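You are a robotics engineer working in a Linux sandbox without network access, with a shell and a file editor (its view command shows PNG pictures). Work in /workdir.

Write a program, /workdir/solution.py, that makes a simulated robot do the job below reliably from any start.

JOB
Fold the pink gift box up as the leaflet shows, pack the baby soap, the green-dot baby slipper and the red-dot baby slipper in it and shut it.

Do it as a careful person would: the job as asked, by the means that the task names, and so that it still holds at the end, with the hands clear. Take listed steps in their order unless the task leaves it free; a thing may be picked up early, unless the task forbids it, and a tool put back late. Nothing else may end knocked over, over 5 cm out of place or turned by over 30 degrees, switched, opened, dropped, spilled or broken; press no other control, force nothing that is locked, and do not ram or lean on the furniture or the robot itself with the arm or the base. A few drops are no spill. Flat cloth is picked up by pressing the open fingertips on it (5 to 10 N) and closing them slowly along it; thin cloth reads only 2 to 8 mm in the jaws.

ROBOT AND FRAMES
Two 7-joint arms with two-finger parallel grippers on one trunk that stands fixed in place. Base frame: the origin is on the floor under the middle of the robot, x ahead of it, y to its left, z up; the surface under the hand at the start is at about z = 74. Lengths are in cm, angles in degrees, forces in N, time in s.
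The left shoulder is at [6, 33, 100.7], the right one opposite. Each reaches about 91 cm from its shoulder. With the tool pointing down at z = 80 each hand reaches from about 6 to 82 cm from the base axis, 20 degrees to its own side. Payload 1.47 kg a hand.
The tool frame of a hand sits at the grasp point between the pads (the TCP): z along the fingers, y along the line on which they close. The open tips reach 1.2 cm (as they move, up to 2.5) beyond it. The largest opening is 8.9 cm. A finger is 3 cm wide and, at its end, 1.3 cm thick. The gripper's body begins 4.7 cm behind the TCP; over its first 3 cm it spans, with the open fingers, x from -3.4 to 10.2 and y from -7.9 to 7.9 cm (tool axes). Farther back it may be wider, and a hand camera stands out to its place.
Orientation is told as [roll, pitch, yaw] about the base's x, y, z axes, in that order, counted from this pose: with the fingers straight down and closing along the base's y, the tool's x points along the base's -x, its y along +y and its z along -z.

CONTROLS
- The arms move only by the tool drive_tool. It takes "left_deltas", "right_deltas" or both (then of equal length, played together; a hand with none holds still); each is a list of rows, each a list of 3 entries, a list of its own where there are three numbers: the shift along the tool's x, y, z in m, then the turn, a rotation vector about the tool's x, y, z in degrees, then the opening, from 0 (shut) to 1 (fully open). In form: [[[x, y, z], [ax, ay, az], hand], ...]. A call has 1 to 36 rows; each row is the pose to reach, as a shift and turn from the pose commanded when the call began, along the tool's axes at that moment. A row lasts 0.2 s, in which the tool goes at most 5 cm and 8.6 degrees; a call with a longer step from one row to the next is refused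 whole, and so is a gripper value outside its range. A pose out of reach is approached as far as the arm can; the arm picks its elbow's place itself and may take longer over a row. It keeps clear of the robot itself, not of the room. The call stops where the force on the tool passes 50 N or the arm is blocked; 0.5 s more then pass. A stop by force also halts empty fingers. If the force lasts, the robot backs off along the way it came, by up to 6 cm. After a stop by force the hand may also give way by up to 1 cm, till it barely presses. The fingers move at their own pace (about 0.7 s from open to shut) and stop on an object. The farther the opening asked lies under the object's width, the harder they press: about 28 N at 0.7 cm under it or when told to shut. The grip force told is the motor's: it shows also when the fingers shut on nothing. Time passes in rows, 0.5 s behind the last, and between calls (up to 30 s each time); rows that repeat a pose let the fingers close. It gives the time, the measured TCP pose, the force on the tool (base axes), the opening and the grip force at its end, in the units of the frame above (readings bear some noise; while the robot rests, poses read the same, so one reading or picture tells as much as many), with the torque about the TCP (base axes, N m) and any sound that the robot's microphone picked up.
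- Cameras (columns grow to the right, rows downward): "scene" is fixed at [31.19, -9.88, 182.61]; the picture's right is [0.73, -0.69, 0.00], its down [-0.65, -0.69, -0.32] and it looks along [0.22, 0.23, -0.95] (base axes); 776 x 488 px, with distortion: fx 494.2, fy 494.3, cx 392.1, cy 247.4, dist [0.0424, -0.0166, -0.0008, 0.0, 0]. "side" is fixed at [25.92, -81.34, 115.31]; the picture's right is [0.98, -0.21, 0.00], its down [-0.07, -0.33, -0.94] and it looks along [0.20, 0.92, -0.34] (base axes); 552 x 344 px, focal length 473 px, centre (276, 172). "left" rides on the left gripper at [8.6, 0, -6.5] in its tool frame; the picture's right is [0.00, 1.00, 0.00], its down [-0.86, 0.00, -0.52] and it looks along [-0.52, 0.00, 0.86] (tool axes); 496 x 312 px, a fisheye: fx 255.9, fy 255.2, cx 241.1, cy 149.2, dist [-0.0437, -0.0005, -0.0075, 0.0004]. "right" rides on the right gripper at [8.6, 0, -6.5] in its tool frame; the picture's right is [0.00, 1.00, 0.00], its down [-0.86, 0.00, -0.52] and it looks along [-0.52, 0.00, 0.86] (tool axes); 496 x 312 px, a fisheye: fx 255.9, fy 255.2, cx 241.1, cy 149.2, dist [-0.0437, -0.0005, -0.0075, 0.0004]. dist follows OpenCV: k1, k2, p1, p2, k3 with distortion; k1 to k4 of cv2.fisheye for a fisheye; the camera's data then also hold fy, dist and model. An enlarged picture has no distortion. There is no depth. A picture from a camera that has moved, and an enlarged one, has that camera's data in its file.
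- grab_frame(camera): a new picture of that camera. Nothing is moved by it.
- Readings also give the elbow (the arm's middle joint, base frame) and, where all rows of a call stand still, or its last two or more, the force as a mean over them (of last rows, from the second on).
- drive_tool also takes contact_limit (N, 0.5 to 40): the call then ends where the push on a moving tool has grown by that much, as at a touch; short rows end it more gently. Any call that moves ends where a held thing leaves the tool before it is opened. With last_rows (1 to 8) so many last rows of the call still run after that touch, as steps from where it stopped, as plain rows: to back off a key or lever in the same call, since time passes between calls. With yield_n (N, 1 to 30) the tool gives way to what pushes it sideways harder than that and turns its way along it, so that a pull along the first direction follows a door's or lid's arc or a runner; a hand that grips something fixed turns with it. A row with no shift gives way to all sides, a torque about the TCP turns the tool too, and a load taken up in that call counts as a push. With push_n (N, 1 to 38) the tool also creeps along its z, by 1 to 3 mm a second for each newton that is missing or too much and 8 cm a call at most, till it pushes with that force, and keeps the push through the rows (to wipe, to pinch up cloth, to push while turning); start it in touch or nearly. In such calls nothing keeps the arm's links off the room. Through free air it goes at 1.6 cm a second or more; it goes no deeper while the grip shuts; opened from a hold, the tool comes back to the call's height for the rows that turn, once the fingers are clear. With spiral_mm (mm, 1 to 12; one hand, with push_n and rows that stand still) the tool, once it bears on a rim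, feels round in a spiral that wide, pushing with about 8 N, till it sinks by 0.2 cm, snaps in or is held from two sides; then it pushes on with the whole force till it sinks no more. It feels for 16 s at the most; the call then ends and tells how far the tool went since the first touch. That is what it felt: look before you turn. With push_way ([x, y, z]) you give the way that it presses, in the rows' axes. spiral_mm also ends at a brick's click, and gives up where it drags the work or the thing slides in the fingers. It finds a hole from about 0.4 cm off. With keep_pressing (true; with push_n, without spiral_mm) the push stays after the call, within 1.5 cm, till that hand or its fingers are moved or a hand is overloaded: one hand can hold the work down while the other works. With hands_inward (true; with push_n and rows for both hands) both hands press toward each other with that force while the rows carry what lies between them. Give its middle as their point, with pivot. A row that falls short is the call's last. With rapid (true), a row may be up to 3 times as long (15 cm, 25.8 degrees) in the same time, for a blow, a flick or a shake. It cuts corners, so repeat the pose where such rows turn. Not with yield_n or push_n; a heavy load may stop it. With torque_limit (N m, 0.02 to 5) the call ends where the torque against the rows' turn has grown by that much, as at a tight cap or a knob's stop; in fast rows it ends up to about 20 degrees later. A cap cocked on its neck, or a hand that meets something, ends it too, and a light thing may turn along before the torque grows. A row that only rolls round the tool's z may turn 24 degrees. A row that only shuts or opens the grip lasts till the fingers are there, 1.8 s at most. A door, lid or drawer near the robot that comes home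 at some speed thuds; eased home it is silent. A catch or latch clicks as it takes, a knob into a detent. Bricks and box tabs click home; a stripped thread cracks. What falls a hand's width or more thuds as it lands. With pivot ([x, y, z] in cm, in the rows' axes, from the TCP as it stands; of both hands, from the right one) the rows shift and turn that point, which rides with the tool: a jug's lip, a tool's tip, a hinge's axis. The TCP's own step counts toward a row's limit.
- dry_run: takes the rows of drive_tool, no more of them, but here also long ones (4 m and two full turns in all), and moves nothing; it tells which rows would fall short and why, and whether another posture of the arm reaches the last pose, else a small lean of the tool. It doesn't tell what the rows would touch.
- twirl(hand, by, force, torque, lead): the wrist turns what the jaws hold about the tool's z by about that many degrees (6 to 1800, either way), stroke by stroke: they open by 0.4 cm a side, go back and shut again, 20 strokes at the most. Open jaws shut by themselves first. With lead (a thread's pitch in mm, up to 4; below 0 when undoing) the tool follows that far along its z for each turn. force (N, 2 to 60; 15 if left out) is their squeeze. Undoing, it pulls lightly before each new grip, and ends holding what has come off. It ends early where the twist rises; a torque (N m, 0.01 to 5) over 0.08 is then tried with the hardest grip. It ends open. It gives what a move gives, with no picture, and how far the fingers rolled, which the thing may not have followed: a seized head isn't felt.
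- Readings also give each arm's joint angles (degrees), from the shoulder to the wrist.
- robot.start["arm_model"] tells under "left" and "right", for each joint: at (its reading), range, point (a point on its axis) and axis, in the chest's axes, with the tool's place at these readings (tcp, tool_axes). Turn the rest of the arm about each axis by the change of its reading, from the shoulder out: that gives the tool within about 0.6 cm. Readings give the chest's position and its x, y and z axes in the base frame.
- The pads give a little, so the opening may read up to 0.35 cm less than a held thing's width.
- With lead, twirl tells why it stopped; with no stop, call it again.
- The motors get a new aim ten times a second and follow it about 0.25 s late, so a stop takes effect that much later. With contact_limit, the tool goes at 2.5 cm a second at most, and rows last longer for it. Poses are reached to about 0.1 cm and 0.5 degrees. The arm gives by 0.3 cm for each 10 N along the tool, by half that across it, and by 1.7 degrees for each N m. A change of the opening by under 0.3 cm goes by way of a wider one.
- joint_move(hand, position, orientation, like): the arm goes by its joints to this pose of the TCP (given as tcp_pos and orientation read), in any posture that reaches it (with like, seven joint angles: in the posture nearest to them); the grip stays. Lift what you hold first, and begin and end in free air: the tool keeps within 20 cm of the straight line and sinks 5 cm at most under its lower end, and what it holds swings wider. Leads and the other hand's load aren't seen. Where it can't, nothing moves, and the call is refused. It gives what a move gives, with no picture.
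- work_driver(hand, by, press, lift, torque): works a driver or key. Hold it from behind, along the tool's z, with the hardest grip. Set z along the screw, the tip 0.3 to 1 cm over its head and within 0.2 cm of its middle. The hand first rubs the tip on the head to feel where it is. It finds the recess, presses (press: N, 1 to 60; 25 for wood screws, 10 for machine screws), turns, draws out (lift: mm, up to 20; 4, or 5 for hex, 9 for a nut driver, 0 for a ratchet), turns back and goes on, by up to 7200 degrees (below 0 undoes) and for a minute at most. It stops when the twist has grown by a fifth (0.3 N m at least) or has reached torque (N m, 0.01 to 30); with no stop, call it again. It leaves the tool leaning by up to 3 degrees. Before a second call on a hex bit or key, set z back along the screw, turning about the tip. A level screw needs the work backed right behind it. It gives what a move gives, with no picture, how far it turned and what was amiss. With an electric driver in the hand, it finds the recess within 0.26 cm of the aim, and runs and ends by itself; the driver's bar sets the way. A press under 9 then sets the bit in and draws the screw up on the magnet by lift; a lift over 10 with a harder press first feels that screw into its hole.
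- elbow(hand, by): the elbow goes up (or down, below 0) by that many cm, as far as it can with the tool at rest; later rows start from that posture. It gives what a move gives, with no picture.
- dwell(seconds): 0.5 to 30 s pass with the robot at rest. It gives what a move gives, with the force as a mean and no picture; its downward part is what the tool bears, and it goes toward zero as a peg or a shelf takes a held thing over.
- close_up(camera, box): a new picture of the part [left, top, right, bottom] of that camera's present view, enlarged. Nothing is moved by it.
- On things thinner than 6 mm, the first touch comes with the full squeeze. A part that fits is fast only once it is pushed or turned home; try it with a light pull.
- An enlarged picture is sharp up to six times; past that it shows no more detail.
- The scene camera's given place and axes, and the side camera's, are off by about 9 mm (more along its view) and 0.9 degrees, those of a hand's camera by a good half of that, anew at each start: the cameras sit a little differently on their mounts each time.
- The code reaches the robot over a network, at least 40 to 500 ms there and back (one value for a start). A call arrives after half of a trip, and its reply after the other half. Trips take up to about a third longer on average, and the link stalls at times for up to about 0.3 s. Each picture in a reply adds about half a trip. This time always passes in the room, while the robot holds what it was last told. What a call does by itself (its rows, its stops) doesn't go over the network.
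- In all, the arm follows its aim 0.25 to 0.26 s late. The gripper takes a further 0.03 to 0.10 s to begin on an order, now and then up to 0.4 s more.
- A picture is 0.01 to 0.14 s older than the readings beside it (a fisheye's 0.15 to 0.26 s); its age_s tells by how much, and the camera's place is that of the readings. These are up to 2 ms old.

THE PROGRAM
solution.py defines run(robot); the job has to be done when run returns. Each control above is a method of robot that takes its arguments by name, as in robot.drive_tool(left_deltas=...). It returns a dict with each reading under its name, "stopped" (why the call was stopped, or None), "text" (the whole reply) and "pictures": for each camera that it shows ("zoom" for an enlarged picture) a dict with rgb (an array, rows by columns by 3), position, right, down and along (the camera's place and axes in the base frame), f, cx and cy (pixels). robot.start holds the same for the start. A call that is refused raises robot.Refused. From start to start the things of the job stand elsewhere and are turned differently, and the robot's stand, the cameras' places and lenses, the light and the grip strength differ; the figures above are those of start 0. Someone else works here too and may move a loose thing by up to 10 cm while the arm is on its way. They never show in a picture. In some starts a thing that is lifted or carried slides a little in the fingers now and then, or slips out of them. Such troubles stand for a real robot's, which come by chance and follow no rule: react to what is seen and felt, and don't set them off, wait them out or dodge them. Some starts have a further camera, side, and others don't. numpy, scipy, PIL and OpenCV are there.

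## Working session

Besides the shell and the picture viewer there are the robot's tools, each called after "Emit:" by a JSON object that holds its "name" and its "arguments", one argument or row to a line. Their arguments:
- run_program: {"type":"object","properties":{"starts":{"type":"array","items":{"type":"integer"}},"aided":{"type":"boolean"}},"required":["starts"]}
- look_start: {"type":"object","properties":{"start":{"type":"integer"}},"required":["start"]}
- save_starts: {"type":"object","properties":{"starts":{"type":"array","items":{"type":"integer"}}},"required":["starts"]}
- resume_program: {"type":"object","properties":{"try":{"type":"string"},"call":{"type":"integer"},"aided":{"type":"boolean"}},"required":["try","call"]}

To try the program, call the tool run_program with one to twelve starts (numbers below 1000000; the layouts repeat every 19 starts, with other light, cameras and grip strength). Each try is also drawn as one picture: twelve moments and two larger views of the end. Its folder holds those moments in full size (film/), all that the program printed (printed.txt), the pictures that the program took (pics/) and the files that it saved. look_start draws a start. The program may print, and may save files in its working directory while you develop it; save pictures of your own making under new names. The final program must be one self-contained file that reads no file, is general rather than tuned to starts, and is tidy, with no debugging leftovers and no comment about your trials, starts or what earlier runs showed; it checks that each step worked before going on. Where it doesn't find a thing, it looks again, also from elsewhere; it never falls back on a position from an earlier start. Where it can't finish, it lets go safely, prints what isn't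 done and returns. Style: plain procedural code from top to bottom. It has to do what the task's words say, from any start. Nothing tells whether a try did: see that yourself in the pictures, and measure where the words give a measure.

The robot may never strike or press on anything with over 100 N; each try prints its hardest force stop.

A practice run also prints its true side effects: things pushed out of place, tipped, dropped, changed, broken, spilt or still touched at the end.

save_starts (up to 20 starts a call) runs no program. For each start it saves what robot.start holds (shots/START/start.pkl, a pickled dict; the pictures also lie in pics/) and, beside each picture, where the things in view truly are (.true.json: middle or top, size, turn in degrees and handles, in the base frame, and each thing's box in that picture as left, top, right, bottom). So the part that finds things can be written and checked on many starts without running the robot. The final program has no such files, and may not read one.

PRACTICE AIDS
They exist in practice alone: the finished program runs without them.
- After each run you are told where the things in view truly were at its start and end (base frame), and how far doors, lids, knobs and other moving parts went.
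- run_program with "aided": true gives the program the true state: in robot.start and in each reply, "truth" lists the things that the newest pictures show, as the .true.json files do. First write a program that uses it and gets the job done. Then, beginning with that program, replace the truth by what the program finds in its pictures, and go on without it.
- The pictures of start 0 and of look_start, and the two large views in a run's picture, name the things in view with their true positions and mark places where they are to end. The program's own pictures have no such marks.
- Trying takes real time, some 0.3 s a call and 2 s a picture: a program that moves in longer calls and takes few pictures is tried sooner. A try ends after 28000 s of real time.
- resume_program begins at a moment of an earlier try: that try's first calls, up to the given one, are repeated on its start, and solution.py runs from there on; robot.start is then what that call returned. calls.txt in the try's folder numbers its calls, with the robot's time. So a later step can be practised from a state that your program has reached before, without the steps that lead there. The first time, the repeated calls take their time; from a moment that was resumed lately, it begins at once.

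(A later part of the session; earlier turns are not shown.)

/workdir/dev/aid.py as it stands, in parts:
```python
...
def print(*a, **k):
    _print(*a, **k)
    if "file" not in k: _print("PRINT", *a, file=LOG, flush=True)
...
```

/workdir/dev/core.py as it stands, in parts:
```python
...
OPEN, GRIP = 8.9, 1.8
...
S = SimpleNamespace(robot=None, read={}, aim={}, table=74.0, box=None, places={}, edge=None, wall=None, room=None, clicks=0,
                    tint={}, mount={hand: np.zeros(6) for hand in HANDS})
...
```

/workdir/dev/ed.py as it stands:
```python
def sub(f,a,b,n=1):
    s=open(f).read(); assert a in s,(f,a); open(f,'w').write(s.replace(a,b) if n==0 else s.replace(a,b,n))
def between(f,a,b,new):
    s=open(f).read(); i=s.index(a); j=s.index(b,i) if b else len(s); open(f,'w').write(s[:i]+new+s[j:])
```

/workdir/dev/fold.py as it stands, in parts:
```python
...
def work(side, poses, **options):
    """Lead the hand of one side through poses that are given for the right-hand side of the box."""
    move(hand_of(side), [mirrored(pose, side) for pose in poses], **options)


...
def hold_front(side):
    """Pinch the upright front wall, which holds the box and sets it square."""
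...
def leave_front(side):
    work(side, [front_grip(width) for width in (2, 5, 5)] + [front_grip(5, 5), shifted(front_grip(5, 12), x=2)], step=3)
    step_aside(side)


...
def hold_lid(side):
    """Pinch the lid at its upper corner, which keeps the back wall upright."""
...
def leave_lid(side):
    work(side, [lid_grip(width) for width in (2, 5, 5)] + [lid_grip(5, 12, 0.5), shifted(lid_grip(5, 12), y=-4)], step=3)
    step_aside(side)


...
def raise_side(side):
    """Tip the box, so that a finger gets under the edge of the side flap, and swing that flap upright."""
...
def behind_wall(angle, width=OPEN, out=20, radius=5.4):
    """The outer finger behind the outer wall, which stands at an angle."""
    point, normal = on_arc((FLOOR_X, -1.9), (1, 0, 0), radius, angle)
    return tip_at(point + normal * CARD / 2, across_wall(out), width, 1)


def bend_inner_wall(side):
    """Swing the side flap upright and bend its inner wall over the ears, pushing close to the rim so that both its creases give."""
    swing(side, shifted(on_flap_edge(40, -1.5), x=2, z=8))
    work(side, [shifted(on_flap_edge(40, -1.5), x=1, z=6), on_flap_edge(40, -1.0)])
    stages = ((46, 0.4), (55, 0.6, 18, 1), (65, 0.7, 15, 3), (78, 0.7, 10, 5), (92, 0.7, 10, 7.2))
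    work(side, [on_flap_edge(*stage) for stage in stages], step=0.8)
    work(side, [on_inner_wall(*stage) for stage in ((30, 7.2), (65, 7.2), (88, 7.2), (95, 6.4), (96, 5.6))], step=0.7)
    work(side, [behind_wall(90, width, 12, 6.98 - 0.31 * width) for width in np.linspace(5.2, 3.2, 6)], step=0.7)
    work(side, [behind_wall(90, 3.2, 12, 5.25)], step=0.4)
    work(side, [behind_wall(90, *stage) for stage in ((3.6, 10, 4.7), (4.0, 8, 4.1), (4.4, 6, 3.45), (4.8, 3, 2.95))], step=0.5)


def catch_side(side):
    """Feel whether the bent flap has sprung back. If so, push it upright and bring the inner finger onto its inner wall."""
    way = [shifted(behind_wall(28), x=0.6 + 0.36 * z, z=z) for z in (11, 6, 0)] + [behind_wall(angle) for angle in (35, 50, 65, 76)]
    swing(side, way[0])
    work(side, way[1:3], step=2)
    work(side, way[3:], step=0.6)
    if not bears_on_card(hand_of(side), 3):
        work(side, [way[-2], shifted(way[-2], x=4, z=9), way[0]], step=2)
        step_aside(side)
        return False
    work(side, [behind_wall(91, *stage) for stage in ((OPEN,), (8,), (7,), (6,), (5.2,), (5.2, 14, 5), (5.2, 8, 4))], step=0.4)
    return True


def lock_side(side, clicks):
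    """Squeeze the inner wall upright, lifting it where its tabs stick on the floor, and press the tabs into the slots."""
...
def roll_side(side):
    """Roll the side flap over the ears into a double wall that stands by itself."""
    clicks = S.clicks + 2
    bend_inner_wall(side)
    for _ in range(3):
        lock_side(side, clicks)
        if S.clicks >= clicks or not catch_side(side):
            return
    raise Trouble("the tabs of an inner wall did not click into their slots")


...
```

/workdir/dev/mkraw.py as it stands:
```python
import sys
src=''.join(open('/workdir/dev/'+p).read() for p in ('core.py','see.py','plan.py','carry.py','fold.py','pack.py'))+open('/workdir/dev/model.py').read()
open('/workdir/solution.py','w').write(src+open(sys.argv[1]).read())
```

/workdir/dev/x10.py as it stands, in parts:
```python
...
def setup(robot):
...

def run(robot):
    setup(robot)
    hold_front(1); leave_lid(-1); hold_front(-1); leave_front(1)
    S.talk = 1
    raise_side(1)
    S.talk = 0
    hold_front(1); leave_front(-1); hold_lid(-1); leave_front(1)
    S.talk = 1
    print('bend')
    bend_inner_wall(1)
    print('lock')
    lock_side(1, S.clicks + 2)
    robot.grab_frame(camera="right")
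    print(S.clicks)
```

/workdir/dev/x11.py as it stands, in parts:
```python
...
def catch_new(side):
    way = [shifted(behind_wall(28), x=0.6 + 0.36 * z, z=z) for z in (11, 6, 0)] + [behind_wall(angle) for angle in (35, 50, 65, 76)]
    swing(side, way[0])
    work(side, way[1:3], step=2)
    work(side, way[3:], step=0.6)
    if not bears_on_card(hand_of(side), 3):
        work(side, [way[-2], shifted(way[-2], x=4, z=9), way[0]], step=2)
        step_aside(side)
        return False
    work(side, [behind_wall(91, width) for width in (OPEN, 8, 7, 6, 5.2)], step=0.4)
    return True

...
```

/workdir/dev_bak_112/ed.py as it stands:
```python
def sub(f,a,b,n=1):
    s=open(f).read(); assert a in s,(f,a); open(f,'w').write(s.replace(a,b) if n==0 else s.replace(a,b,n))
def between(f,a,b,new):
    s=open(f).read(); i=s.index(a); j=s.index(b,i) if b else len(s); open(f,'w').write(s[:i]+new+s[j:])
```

Emit:
{"name": "resume_program", "arguments": {
  "try": "112_start259",
  "call": 214
}}

```text
start 259: the program ran to its end; ended at 638 s after 62 calls; force stops 0; side effects: gift lid is still touched; gift left dust is still touched; picture: runs/115_start259/film.png
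truly, at the start (base frame, cm): pink gift box middle [37.9, -3.2, 74.1], turned -63.0 degrees; baby soap middle [33.5, 28.5, 75.2], turned -159.0 degrees; pink gift box inside top [38.2, -3.1, 74.3], turned -63.0 degrees; green-dot baby slipper middle [47.7, 29.6, 75.6], turned -46.0 degrees; red-dot baby slipper middle [35.4, -33.5, 75.6], turned -86.0 degrees; pink gift box right outer wall middle [44.2, -15.6, 74.1], turned to 0.0 degrees (shut 90.0, open 0.0); pink gift box right wall top middle [45.8, -18.6, 74.1], turned to 0.0 degrees (shut 90.0, open 0.0); pink gift box right inner wall middle [47.3, -21.6, 74.1], turned to 0.0 degrees (shut 90.0, open 0.0); pink gift box right front ear middle [35.8, -19.1, 74.1], turned to -0.0 degrees (shut 90.0, open 0.0); pink gift box right back ear middle [52.0, -10.9, 74.1], turned to 0.0 degrees (shut 90.0, open 0.0); pink gift box front wall middle [29.7, -7.4, 74.1], turned to 0.0 degrees (shut 90.0, open 0.0); pink gift box back wall middle [46.1, 1.0, 74.1], turned to -0.0 degrees (shut 90.0, open 0.0); pink gift box right lid wing middle [59.7, -5.5, 74.1], turned to 0.0 degrees (shut 90.0, open 0.0); pink gift box left back ear middle [39.9, 12.7, 74.1], turned to 0.0 degrees (shut 90.0, open 0.0); pink gift box left lid wing middle [48.8, 15.8, 74.1], turned to 0.0 degrees (shut 90.0, open 0.0); pink gift box left outer wall middle [31.5, 9.1, 74.1], turned to 0.0 degrees (shut 90.0, open 0.0)
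truly, at the end (base frame, cm): pink gift box middle [46.4, -0.6, 74.2], turned -91.0 degrees; baby soap middle [34.1, 31.7, 75.2], turned -150.0 degrees; pink gift box inside top [46.8, -0.6, 74.3], turned -91.0 degrees; green-dot baby slipper middle [47.2, 33.4, 75.6], turned -91.0 degrees; red-dot baby slipper middle [35.4, -33.5, 75.6], turned -86.0 degrees; pink gift box left lid wing middle [53.2, 11.3, 86.3], turned to 0.0 degrees (shut 90.0, open 0.0); pink gift box lid middle [53.1, -0.7, 86.2], turned to 5.3 degrees (shut 90.0, open 0.0); pink gift box tuck flap middle [53.1, -0.7, 94.9], turned to -0.0 degrees (shut 90.0, open 0.0); pink gift box left back ear middle [50.3, 10.3, 77.3], turned to 79.7 degrees (shut 90.0, open 0.0); pink gift box left inner wall middle [46.6, 17.3, 80.8], turned to 1.2 degrees (shut 90.0, open 0.0); pink gift box left wall top middle [46.6, 15.2, 78.3], turned to 8.4 degrees (shut 90.0, open 0.0); pink gift box right lid wing middle [53.0, -12.6, 86.3], turned to 0.3 degrees (shut 90.0, open 0.0); pink gift box left outer wall middle [46.6, 12.6, 76.1], turned to 39.7 degrees (shut 90.0, open 0.0); pink gift box back wall middle [52.8, -0.7, 77.2], turned to 84.8 degrees (shut 90.0, open 0.0); pink gift box left front ear middle [42.8, 10.4, 77.3], turned to 80.3 degrees (shut 90.0, open 0.0); pink gift box right wall top middle [46.3, -11.1, 80.3], turned to 87.5 degrees (shut 90.0, open 0.0)
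truly, parts that move: pink gift box right outer wall turns from 90 (shut) to 0 (open) degrees: 0 at the start, 0 to 90.4 on the way, 89.5 at the end; pink gift box right wall top turns from 90 (shut) to 0 (open) degrees: 0 at the start, 0 to 95.5 on the way, 87.5 at the end; pink gift box right inner wall turns from 90 (shut) to 0 (open) degrees: 0 at the start, -0.1 to 110.4 on the way, 91.8 at the end; pink gift box right front ear turns from 90 (shut) to 0 (open) degrees: -0 at the start, -0 to 90 on the way, 89.5 at the end; pink gift box right back ear turns from 90 (shut) to 0 (open) degrees: 0 at the start, 0 to 90.1 on the way, 89.5 at the end; pink gift box front wall turns from 90 (shut) to 0 (open) degrees: 0 at the start, 0 to 90.6 on the way, 85.2 at the end; pink gift box back wall turns from 90 (shut) to 0 (open) degrees: -0 at the start, -0 to 87.6 on the way, 84.8 at the end; pink gift box right lid wing turns from 90 (shut) to 0 (open) degrees: 0 at the start, 0 to 0.3 on the way, 0.3 at the end
(np.float64(47.032302187025245), np.float64(-0.41342711704229984), np.float64(-90.18297874620974)) 74.0000095492687
lock without rim push
38 right F [1.8, -0.4, 2.4] tip [8.4, -1.57] 2.85 w 5.28 None None
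39 right F [1.8, -0.4, 2.4] tip [8.4, -1.57] 2.85 w 5.28 None None
40 right F [3.5, -0.9, 7.5] tip [10.61, -1.54] 2.27 w 0.93 None None
41 right F [7.9, -8.4, 25.6] tip [10.59, -1.52] 2.26 w 0.93 None None
42 right F [2.4, 0.1, 27.3] tip [10.62, -1.5] 2.22 w 0.93 None None
43 right F [1.1, -3.1, 34.2] tip [10.62, -1.46] 2.1 w 0.98 None click, click
44 right F [0.1, -0.0, -0.1] tip [10.74, -1.55] 1.9 w 1.85 None click, click
45 right F [-0.2, -0.0, 0.2] tip [10.21, -1.73] 8.59 w 0.0 None click, click
46 right F [-1.1, -0.3, -0.2] tip [10.31, -1.58] 7.28 w 0.0 None click, click
47 right F [-0.3, -1.7, 9.0] tip [10.11, -1.59] 6.8 w 0.0 None click, click
48 right F [1.4, -3.3, 17.2] tip [10.0, -1.58] 6.75 w 0.0 None click, click
49 right F [1.7, -1.5, 20.4] tip [9.99, -1.58] 6.71 w 0.0 None click, click
50 right F [0.2, 0.2, -0.2] tip [15.29, -1.68] 10.96 w 0.0 None click, click
51 right F [-1.0, -1.0, -0.5] tip [22.87, -0.82] 11.25 w 0.0 None click, click
52 right F [0.5, 0.3, 1.1] tip [24.17, -1.82] 17.07 w 0.0 None click, click
53 right F [-0.0, -0.1, -0.0] tip [21.93, -1.99] 16.98 w 0.0 None click, click
2
```

```bash
cd /workdir; cp solution_tested_112.py solution.py
```

```text
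(no output)
```

```bash
cd /workdir/dev; python3 - <<'EOF'
from ed import *
sub('fold.py','''    """Swing the side flap upright and bend its inner wall over the ears, pushing close to the rim so that both its creases give."""
''','''    """Swing the side flap upright and bend its inner wall over the ears."""
''')
sub('fold.py','''(95, 6.4), (96, 5.6))], step=0.7)
    work(side, [behind_wall(90, width, 12''','''(95, 6.4), (96, 5.6))], step=0.7)


def crease_rim(side):
    """Push the inner wall down close to the rim, so that both of the rim's creases give."""
    work(side, [behind_wall(90, width, 12''')
sub('fold.py','''    work(side, [behind_wall(91, *stage) for stage in ((OPEN,), (8,), (7,), (6,), (5.2,), (5.2, 14, 5), (5.2, 8, 4))], step=0.4)
''','''    work(side, [behind_wall(91, width) for width in (OPEN, 8, 7, 6, 5.2)], step=0.4)
''')
sub('fold.py','''    for _ in range(3):
        lock_side(side, clicks)
''','''    for _ in range(3):
        crease_rim(side)
        lock_side(side, clicks)
''')
s=open('x10.py').read()
s=s[:s.index('def run(robot)')]+'''
_bear = bear_down
def bear_down(hand, newtons, first, until=lambda: False):
    return _bear(hand, min(newtons, S.cap), min(first, S.cap / 40), until)

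def run(robot):
    setup(robot)
    S.cap = 99
    hold_front(1); leave_lid(-1); hold_front(-1); leave_front(1)
    raise_side(1)
    hold_front(1); leave_front(-1); hold_lid(-1); leave_front(1)
    side = 1
    bend_inner_wall(1)
    work(side, [behind_wall(91, *stage) for stage in ((5.2, 14, 5), (5.2, 8, 4))], step=0.4)
    S.talk = 1
    S.cap = 14
    print('weak lock without rim push')
    lock_side(1, 2)
    print(S.clicks)
    S.cap = 99
    for _ in range(2):
        if S.clicks < 2:
            print('new retry')
            if not catch_side(1):
                print('stands'); break
            crease_rim(1)
            lock_side(1, 2)
            print(S.clicks)
'''
open('x12.py','w').write(s)
EOF
diff fold.py ../dev_bak_112/fold.py; python3 mkraw.py x12.py
```

```text
293c293
<     """Swing the side flap upright and bend its inner wall over the ears."""
---
>     """Swing the side flap upright and bend its inner wall over the ears, pushing close to the rim so that both its creases give."""
299,302d298
< 
< 
< def crease_rim(side):
<     """Push the inner wall down close to the rim, so that both of the rim's creases give."""
318c314
<     work(side, [behind_wall(91, width) for width in (OPEN, 8, 7, 6, 5.2)], step=0.4)
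---
>     work(side, [behind_wall(91, *stage) for stage in ((OPEN,), (8,), (7,), (6,), (5.2,), (5.2, 14, 5), (5.2, 8, 4))], step=0.4)
351d346
<         crease_rim(side)
```

Emit:
{"name": "resume_program", "arguments": {
  "try": "112_start259",
  "call": 214
}}

```text
start 259: the program ran to its end; ended at 633 s after 61 calls; force stops 0; side effects: gift lid is still touched; gift left dust is still touched; picture: runs/116_start259/film.png
truly, at the start (base frame, cm): pink gift box middle [37.9, -3.2, 74.1], turned -63.0 degrees; baby soap middle [33.5, 28.5, 75.2], turned -159.0 degrees; pink gift box inside top [38.2, -3.1, 74.3], turned -63.0 degrees; green-dot baby slipper middle [47.7, 29.6, 75.6], turned -46.0 degrees; red-dot baby slipper middle [35.4, -33.5, 75.6], turned -86.0 degrees; pink gift box right outer wall middle [44.2, -15.6, 74.1], turned to 0.0 degrees (shut 90.0, open 0.0); pink gift box right wall top middle [45.8, -18.6, 74.1], turned to 0.0 degrees (shut 90.0, open 0.0); pink gift box right inner wall middle [47.3, -21.6, 74.1], turned to 0.0 degrees (shut 90.0, open 0.0); pink gift box right front ear middle [35.8, -19.1, 74.1], turned to -0.0 degrees (shut 90.0, open 0.0); pink gift box right back ear middle [52.0, -10.9, 74.1], turned to 0.0 degrees (shut 90.0, open 0.0); pink gift box front wall middle [29.7, -7.4, 74.1], turned to 0.0 degrees (shut 90.0, open 0.0); pink gift box back wall middle [46.1, 1.0, 74.1], turned to -0.0 degrees (shut 90.0, open 0.0); pink gift box right lid wing middle [59.7, -5.5, 74.1], turned to 0.0 degrees (shut 90.0, open 0.0); pink gift box left back ear middle [39.9, 12.7, 74.1], turned to 0.0 degrees (shut 90.0, open 0.0); pink gift box left lid wing middle [48.8, 15.8, 74.1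], turned to 0.0 degrees (shut 90.0, open 0.0); pink gift box left outer wall middle [31.5, 9.1, 74.1], turned to 0.0 degrees (shut 90.0, open 0.0)
truly, at the end (base frame, cm): pink gift box middle [46.3, -0.6, 74.2], turned -91.0 degrees; baby soap middle [34.1, 31.7, 75.2], turned -150.0 degrees; pink gift box inside top [46.7, -0.6, 74.3], turned -91.0 degrees; green-dot baby slipper middle [47.2, 33.4, 75.6], turned -91.0 degrees; red-dot baby slipper middle [35.4, -33.5, 75.6], turned -86.0 degrees; pink gift box left lid wing middle [53.2, 11.3, 86.4], turned to 0.0 degrees (shut 90.0, open 0.0); pink gift box lid middle [53.1, -0.7, 86.2], turned to 5.8 degrees (shut 90.0, open 0.0); pink gift box tuck flap middle [53.0, -0.7, 94.9], turned to -0.0 degrees (shut 90.0, open 0.0); pink gift box left back ear middle [50.3, 10.4, 77.4], turned to 79.0 degrees (shut 90.0, open 0.0); pink gift box left inner wall middle [46.6, 17.4, 80.8], turned to 1.2 degrees (shut 90.0, open 0.0); pink gift box left wall top middle [46.6, 15.2, 78.3], turned to 8.4 degrees (shut 90.0, open 0.0); pink gift box right lid wing middle [52.9, -12.7, 86.3], turned to 0.3 degrees (shut 90.0, open 0.0); pink gift box left outer wall middle [46.5, 12.6, 76.1], turned to 39.1 degrees (shut 90.0, open 0.0); pink gift box back wall middle [52.8, -0.7, 77.2], turned to 84.4 degrees (shut 90.0, open 0.0); pink gift box left front ear middle [42.8, 10.4, 77.3], turned to 80.3 degrees (shut 90.0, open 0.0); pink gift box right wall top middle [46.2, -11.1, 80.3], turned to 83.7 degrees (shut 90.0, open 0.0)
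truly, parts that move: pink gift box right outer wall turns from 90 (shut) to 0 (open) degrees: 0 at the start, 0 to 90.4 on the way, 89.5 at the end; pink gift box right wall top turns from 90 (shut) to 0 (open) degrees: 0 at the start, 0 to 97.1 on the way, 83.7 at the end; pink gift box right inner wall turns from 90 (shut) to 0 (open) degrees: 0 at the start, -0.1 to 110 on the way, 95.6 at the end; pink gift box right front ear turns from 90 (shut) to 0 (open) degrees: -0 at the start, -0 to 90.1 on the way, 89.5 at the end; pink gift box right back ear turns from 90 (shut) to 0 (open) degrees: 0 at the start, 0 to 90.1 on the way, 89.5 at the end; pink gift box front wall turns from 90 (shut) to 0 (open) degrees: 0 at the start, 0 to 90.6 on the way, 85.3 at the end; pink gift box back wall turns from 90 (shut) to 0 (open) degrees: -0 at the start, -0 to 87.6 on the way, 84.4 at the end; pink gift box right lid wing turns from 90 (shut) to 0 (open) degrees: 0 at the start, 0 to 0.3 on the way, 0.3 at the end
(np.float64(47.032302187025245), np.float64(-0.41342711704229984), np.float64(-90.18297874620974)) 74.0000095492687
weak lock without rim push
39 right F [2.6, -0.5, 3.1] tip [8.38, -1.6] 2.81 w 5.26 None None
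40 right F [2.6, -0.5, 3.1] tip [8.38, -1.6] 2.81 w 5.26 None None
41 right F [3.1, -2.0, 8.6] tip [10.6, -1.55] 2.27 w 0.97 None None
42 right F [4.6, -2.9, 15.4] tip [10.59, -1.53] 2.28 w 0.97 None None
43 right F [0.1, -0.1, 0.1] tip [10.55, -1.49] 2.33 w 1.83 None None
44 right F [0.1, -0.1, 0.2] tip [10.32, -1.79] 8.66 w 0.0 None None
45 right F [0.7, 0.6, 0.4] tip [10.33, -1.72] 7.23 w 0.0 None None
46 right F [1.1, -0.3, 1.7] tip [10.3, -1.58] 6.98 w 0.0 None click, click
47 right F [1.0, -1.7, 10.5] tip [10.22, -1.57] 6.94 w 0.0 None click, click
48 right F [2.1, -0.6, 13.6] tip [10.21, -1.57] 6.9 w 0.0 None click, click
49 right F [1.1, 0.4, 0.2] tip [15.4, -1.74] 11.07 w 0.0 None click, click
50 right F [0.8, 0.5, -0.8] tip [23.1, -0.94] 11.03 w 0.0 None click, click
51 right F [0.0, -0.5, -0.5] tip [24.17, -1.92] 16.85 w 0.0 None click, click
52 right F [-0.1, 0.4, 0.2] tip [22.01, -1.98] 17.0 w 0.0 None click, click
2
```

```bash
cd /workdir; cp solution_tested_112.py solution.py
```

```text
(no output)
```

```bash
cd /workdir; cp dev_bak_112/fold.py dev/fold.py; cmp solution.py runs/112_start259/solution.py && cmp solution.py runs/112_start248/solution.py && echo "identical to the file of the last batch"; python3 -c "import ast;ast.parse(open('solution.py').read());print('parses')"; wc -l solution.py; grep -nE "open\(|pickle|imwrite|\.save\(|truth|TODO|debug|np\.load" solution.py; grep -n "print(" solution.py; for i in $(seq 248 259); do echo "$i: $(tail -1 runs/112_start$i/printed.txt | cut -c1-110)"; done
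```

```text
identical to the file of the last batch
parses
1450 solution.py
581:def footprint(faces, place):
586:    return np.any([footprint(item.faces, S.places[item.name]) for item in items], axis=0)
599:    free = bare | grown(footprint(BLANK, S.box), 0.5) | grown(item_cells(ITEMS), 1.5) | (GRID[..., 0] < S.edge + 1)
802:        swept = np.any([footprint(BLANK, place) for place in way], axis=0)
803:        from_card = gaps(footprint(BLANK, S.box))
804:        needed = gaps(swept & (from_card > 0.5) | (from_card < -1.5) | footprint(HAND_ROOM, station))
810:                park(item, swept | footprint(HAND_ROOM, station))
814:            print(f"Trying again, as {trouble}.")
1190:            print(f"Trying again, as {trouble}.")
1315:            print(f"Trying again, as {trouble}.")
1446:            print(f"Stopped, as {trouble}. Not done: {'; '.join(name for name, _ in steps[done:])}.")
1450:    print("The box is folded, packed and shut.")
248: The box is folded, packed and shut.
249: The box is folded, packed and shut.
250: The box is folded, packed and shut.
251: The box is folded, packed and shut.
252: The box is folded, packed and shut.
253: The box is folded, packed and shut.
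254: The box is folded, packed and shut.
255: The box is folded, packed and shut.
256: The box is folded, packed and shut.
257: The box is folded, packed and shut.
258: The box is folded, packed and shut.
259: Stopped, as the tabs of an inner wall did not click into their slots. Not done: fold the box; pack the baby so
```

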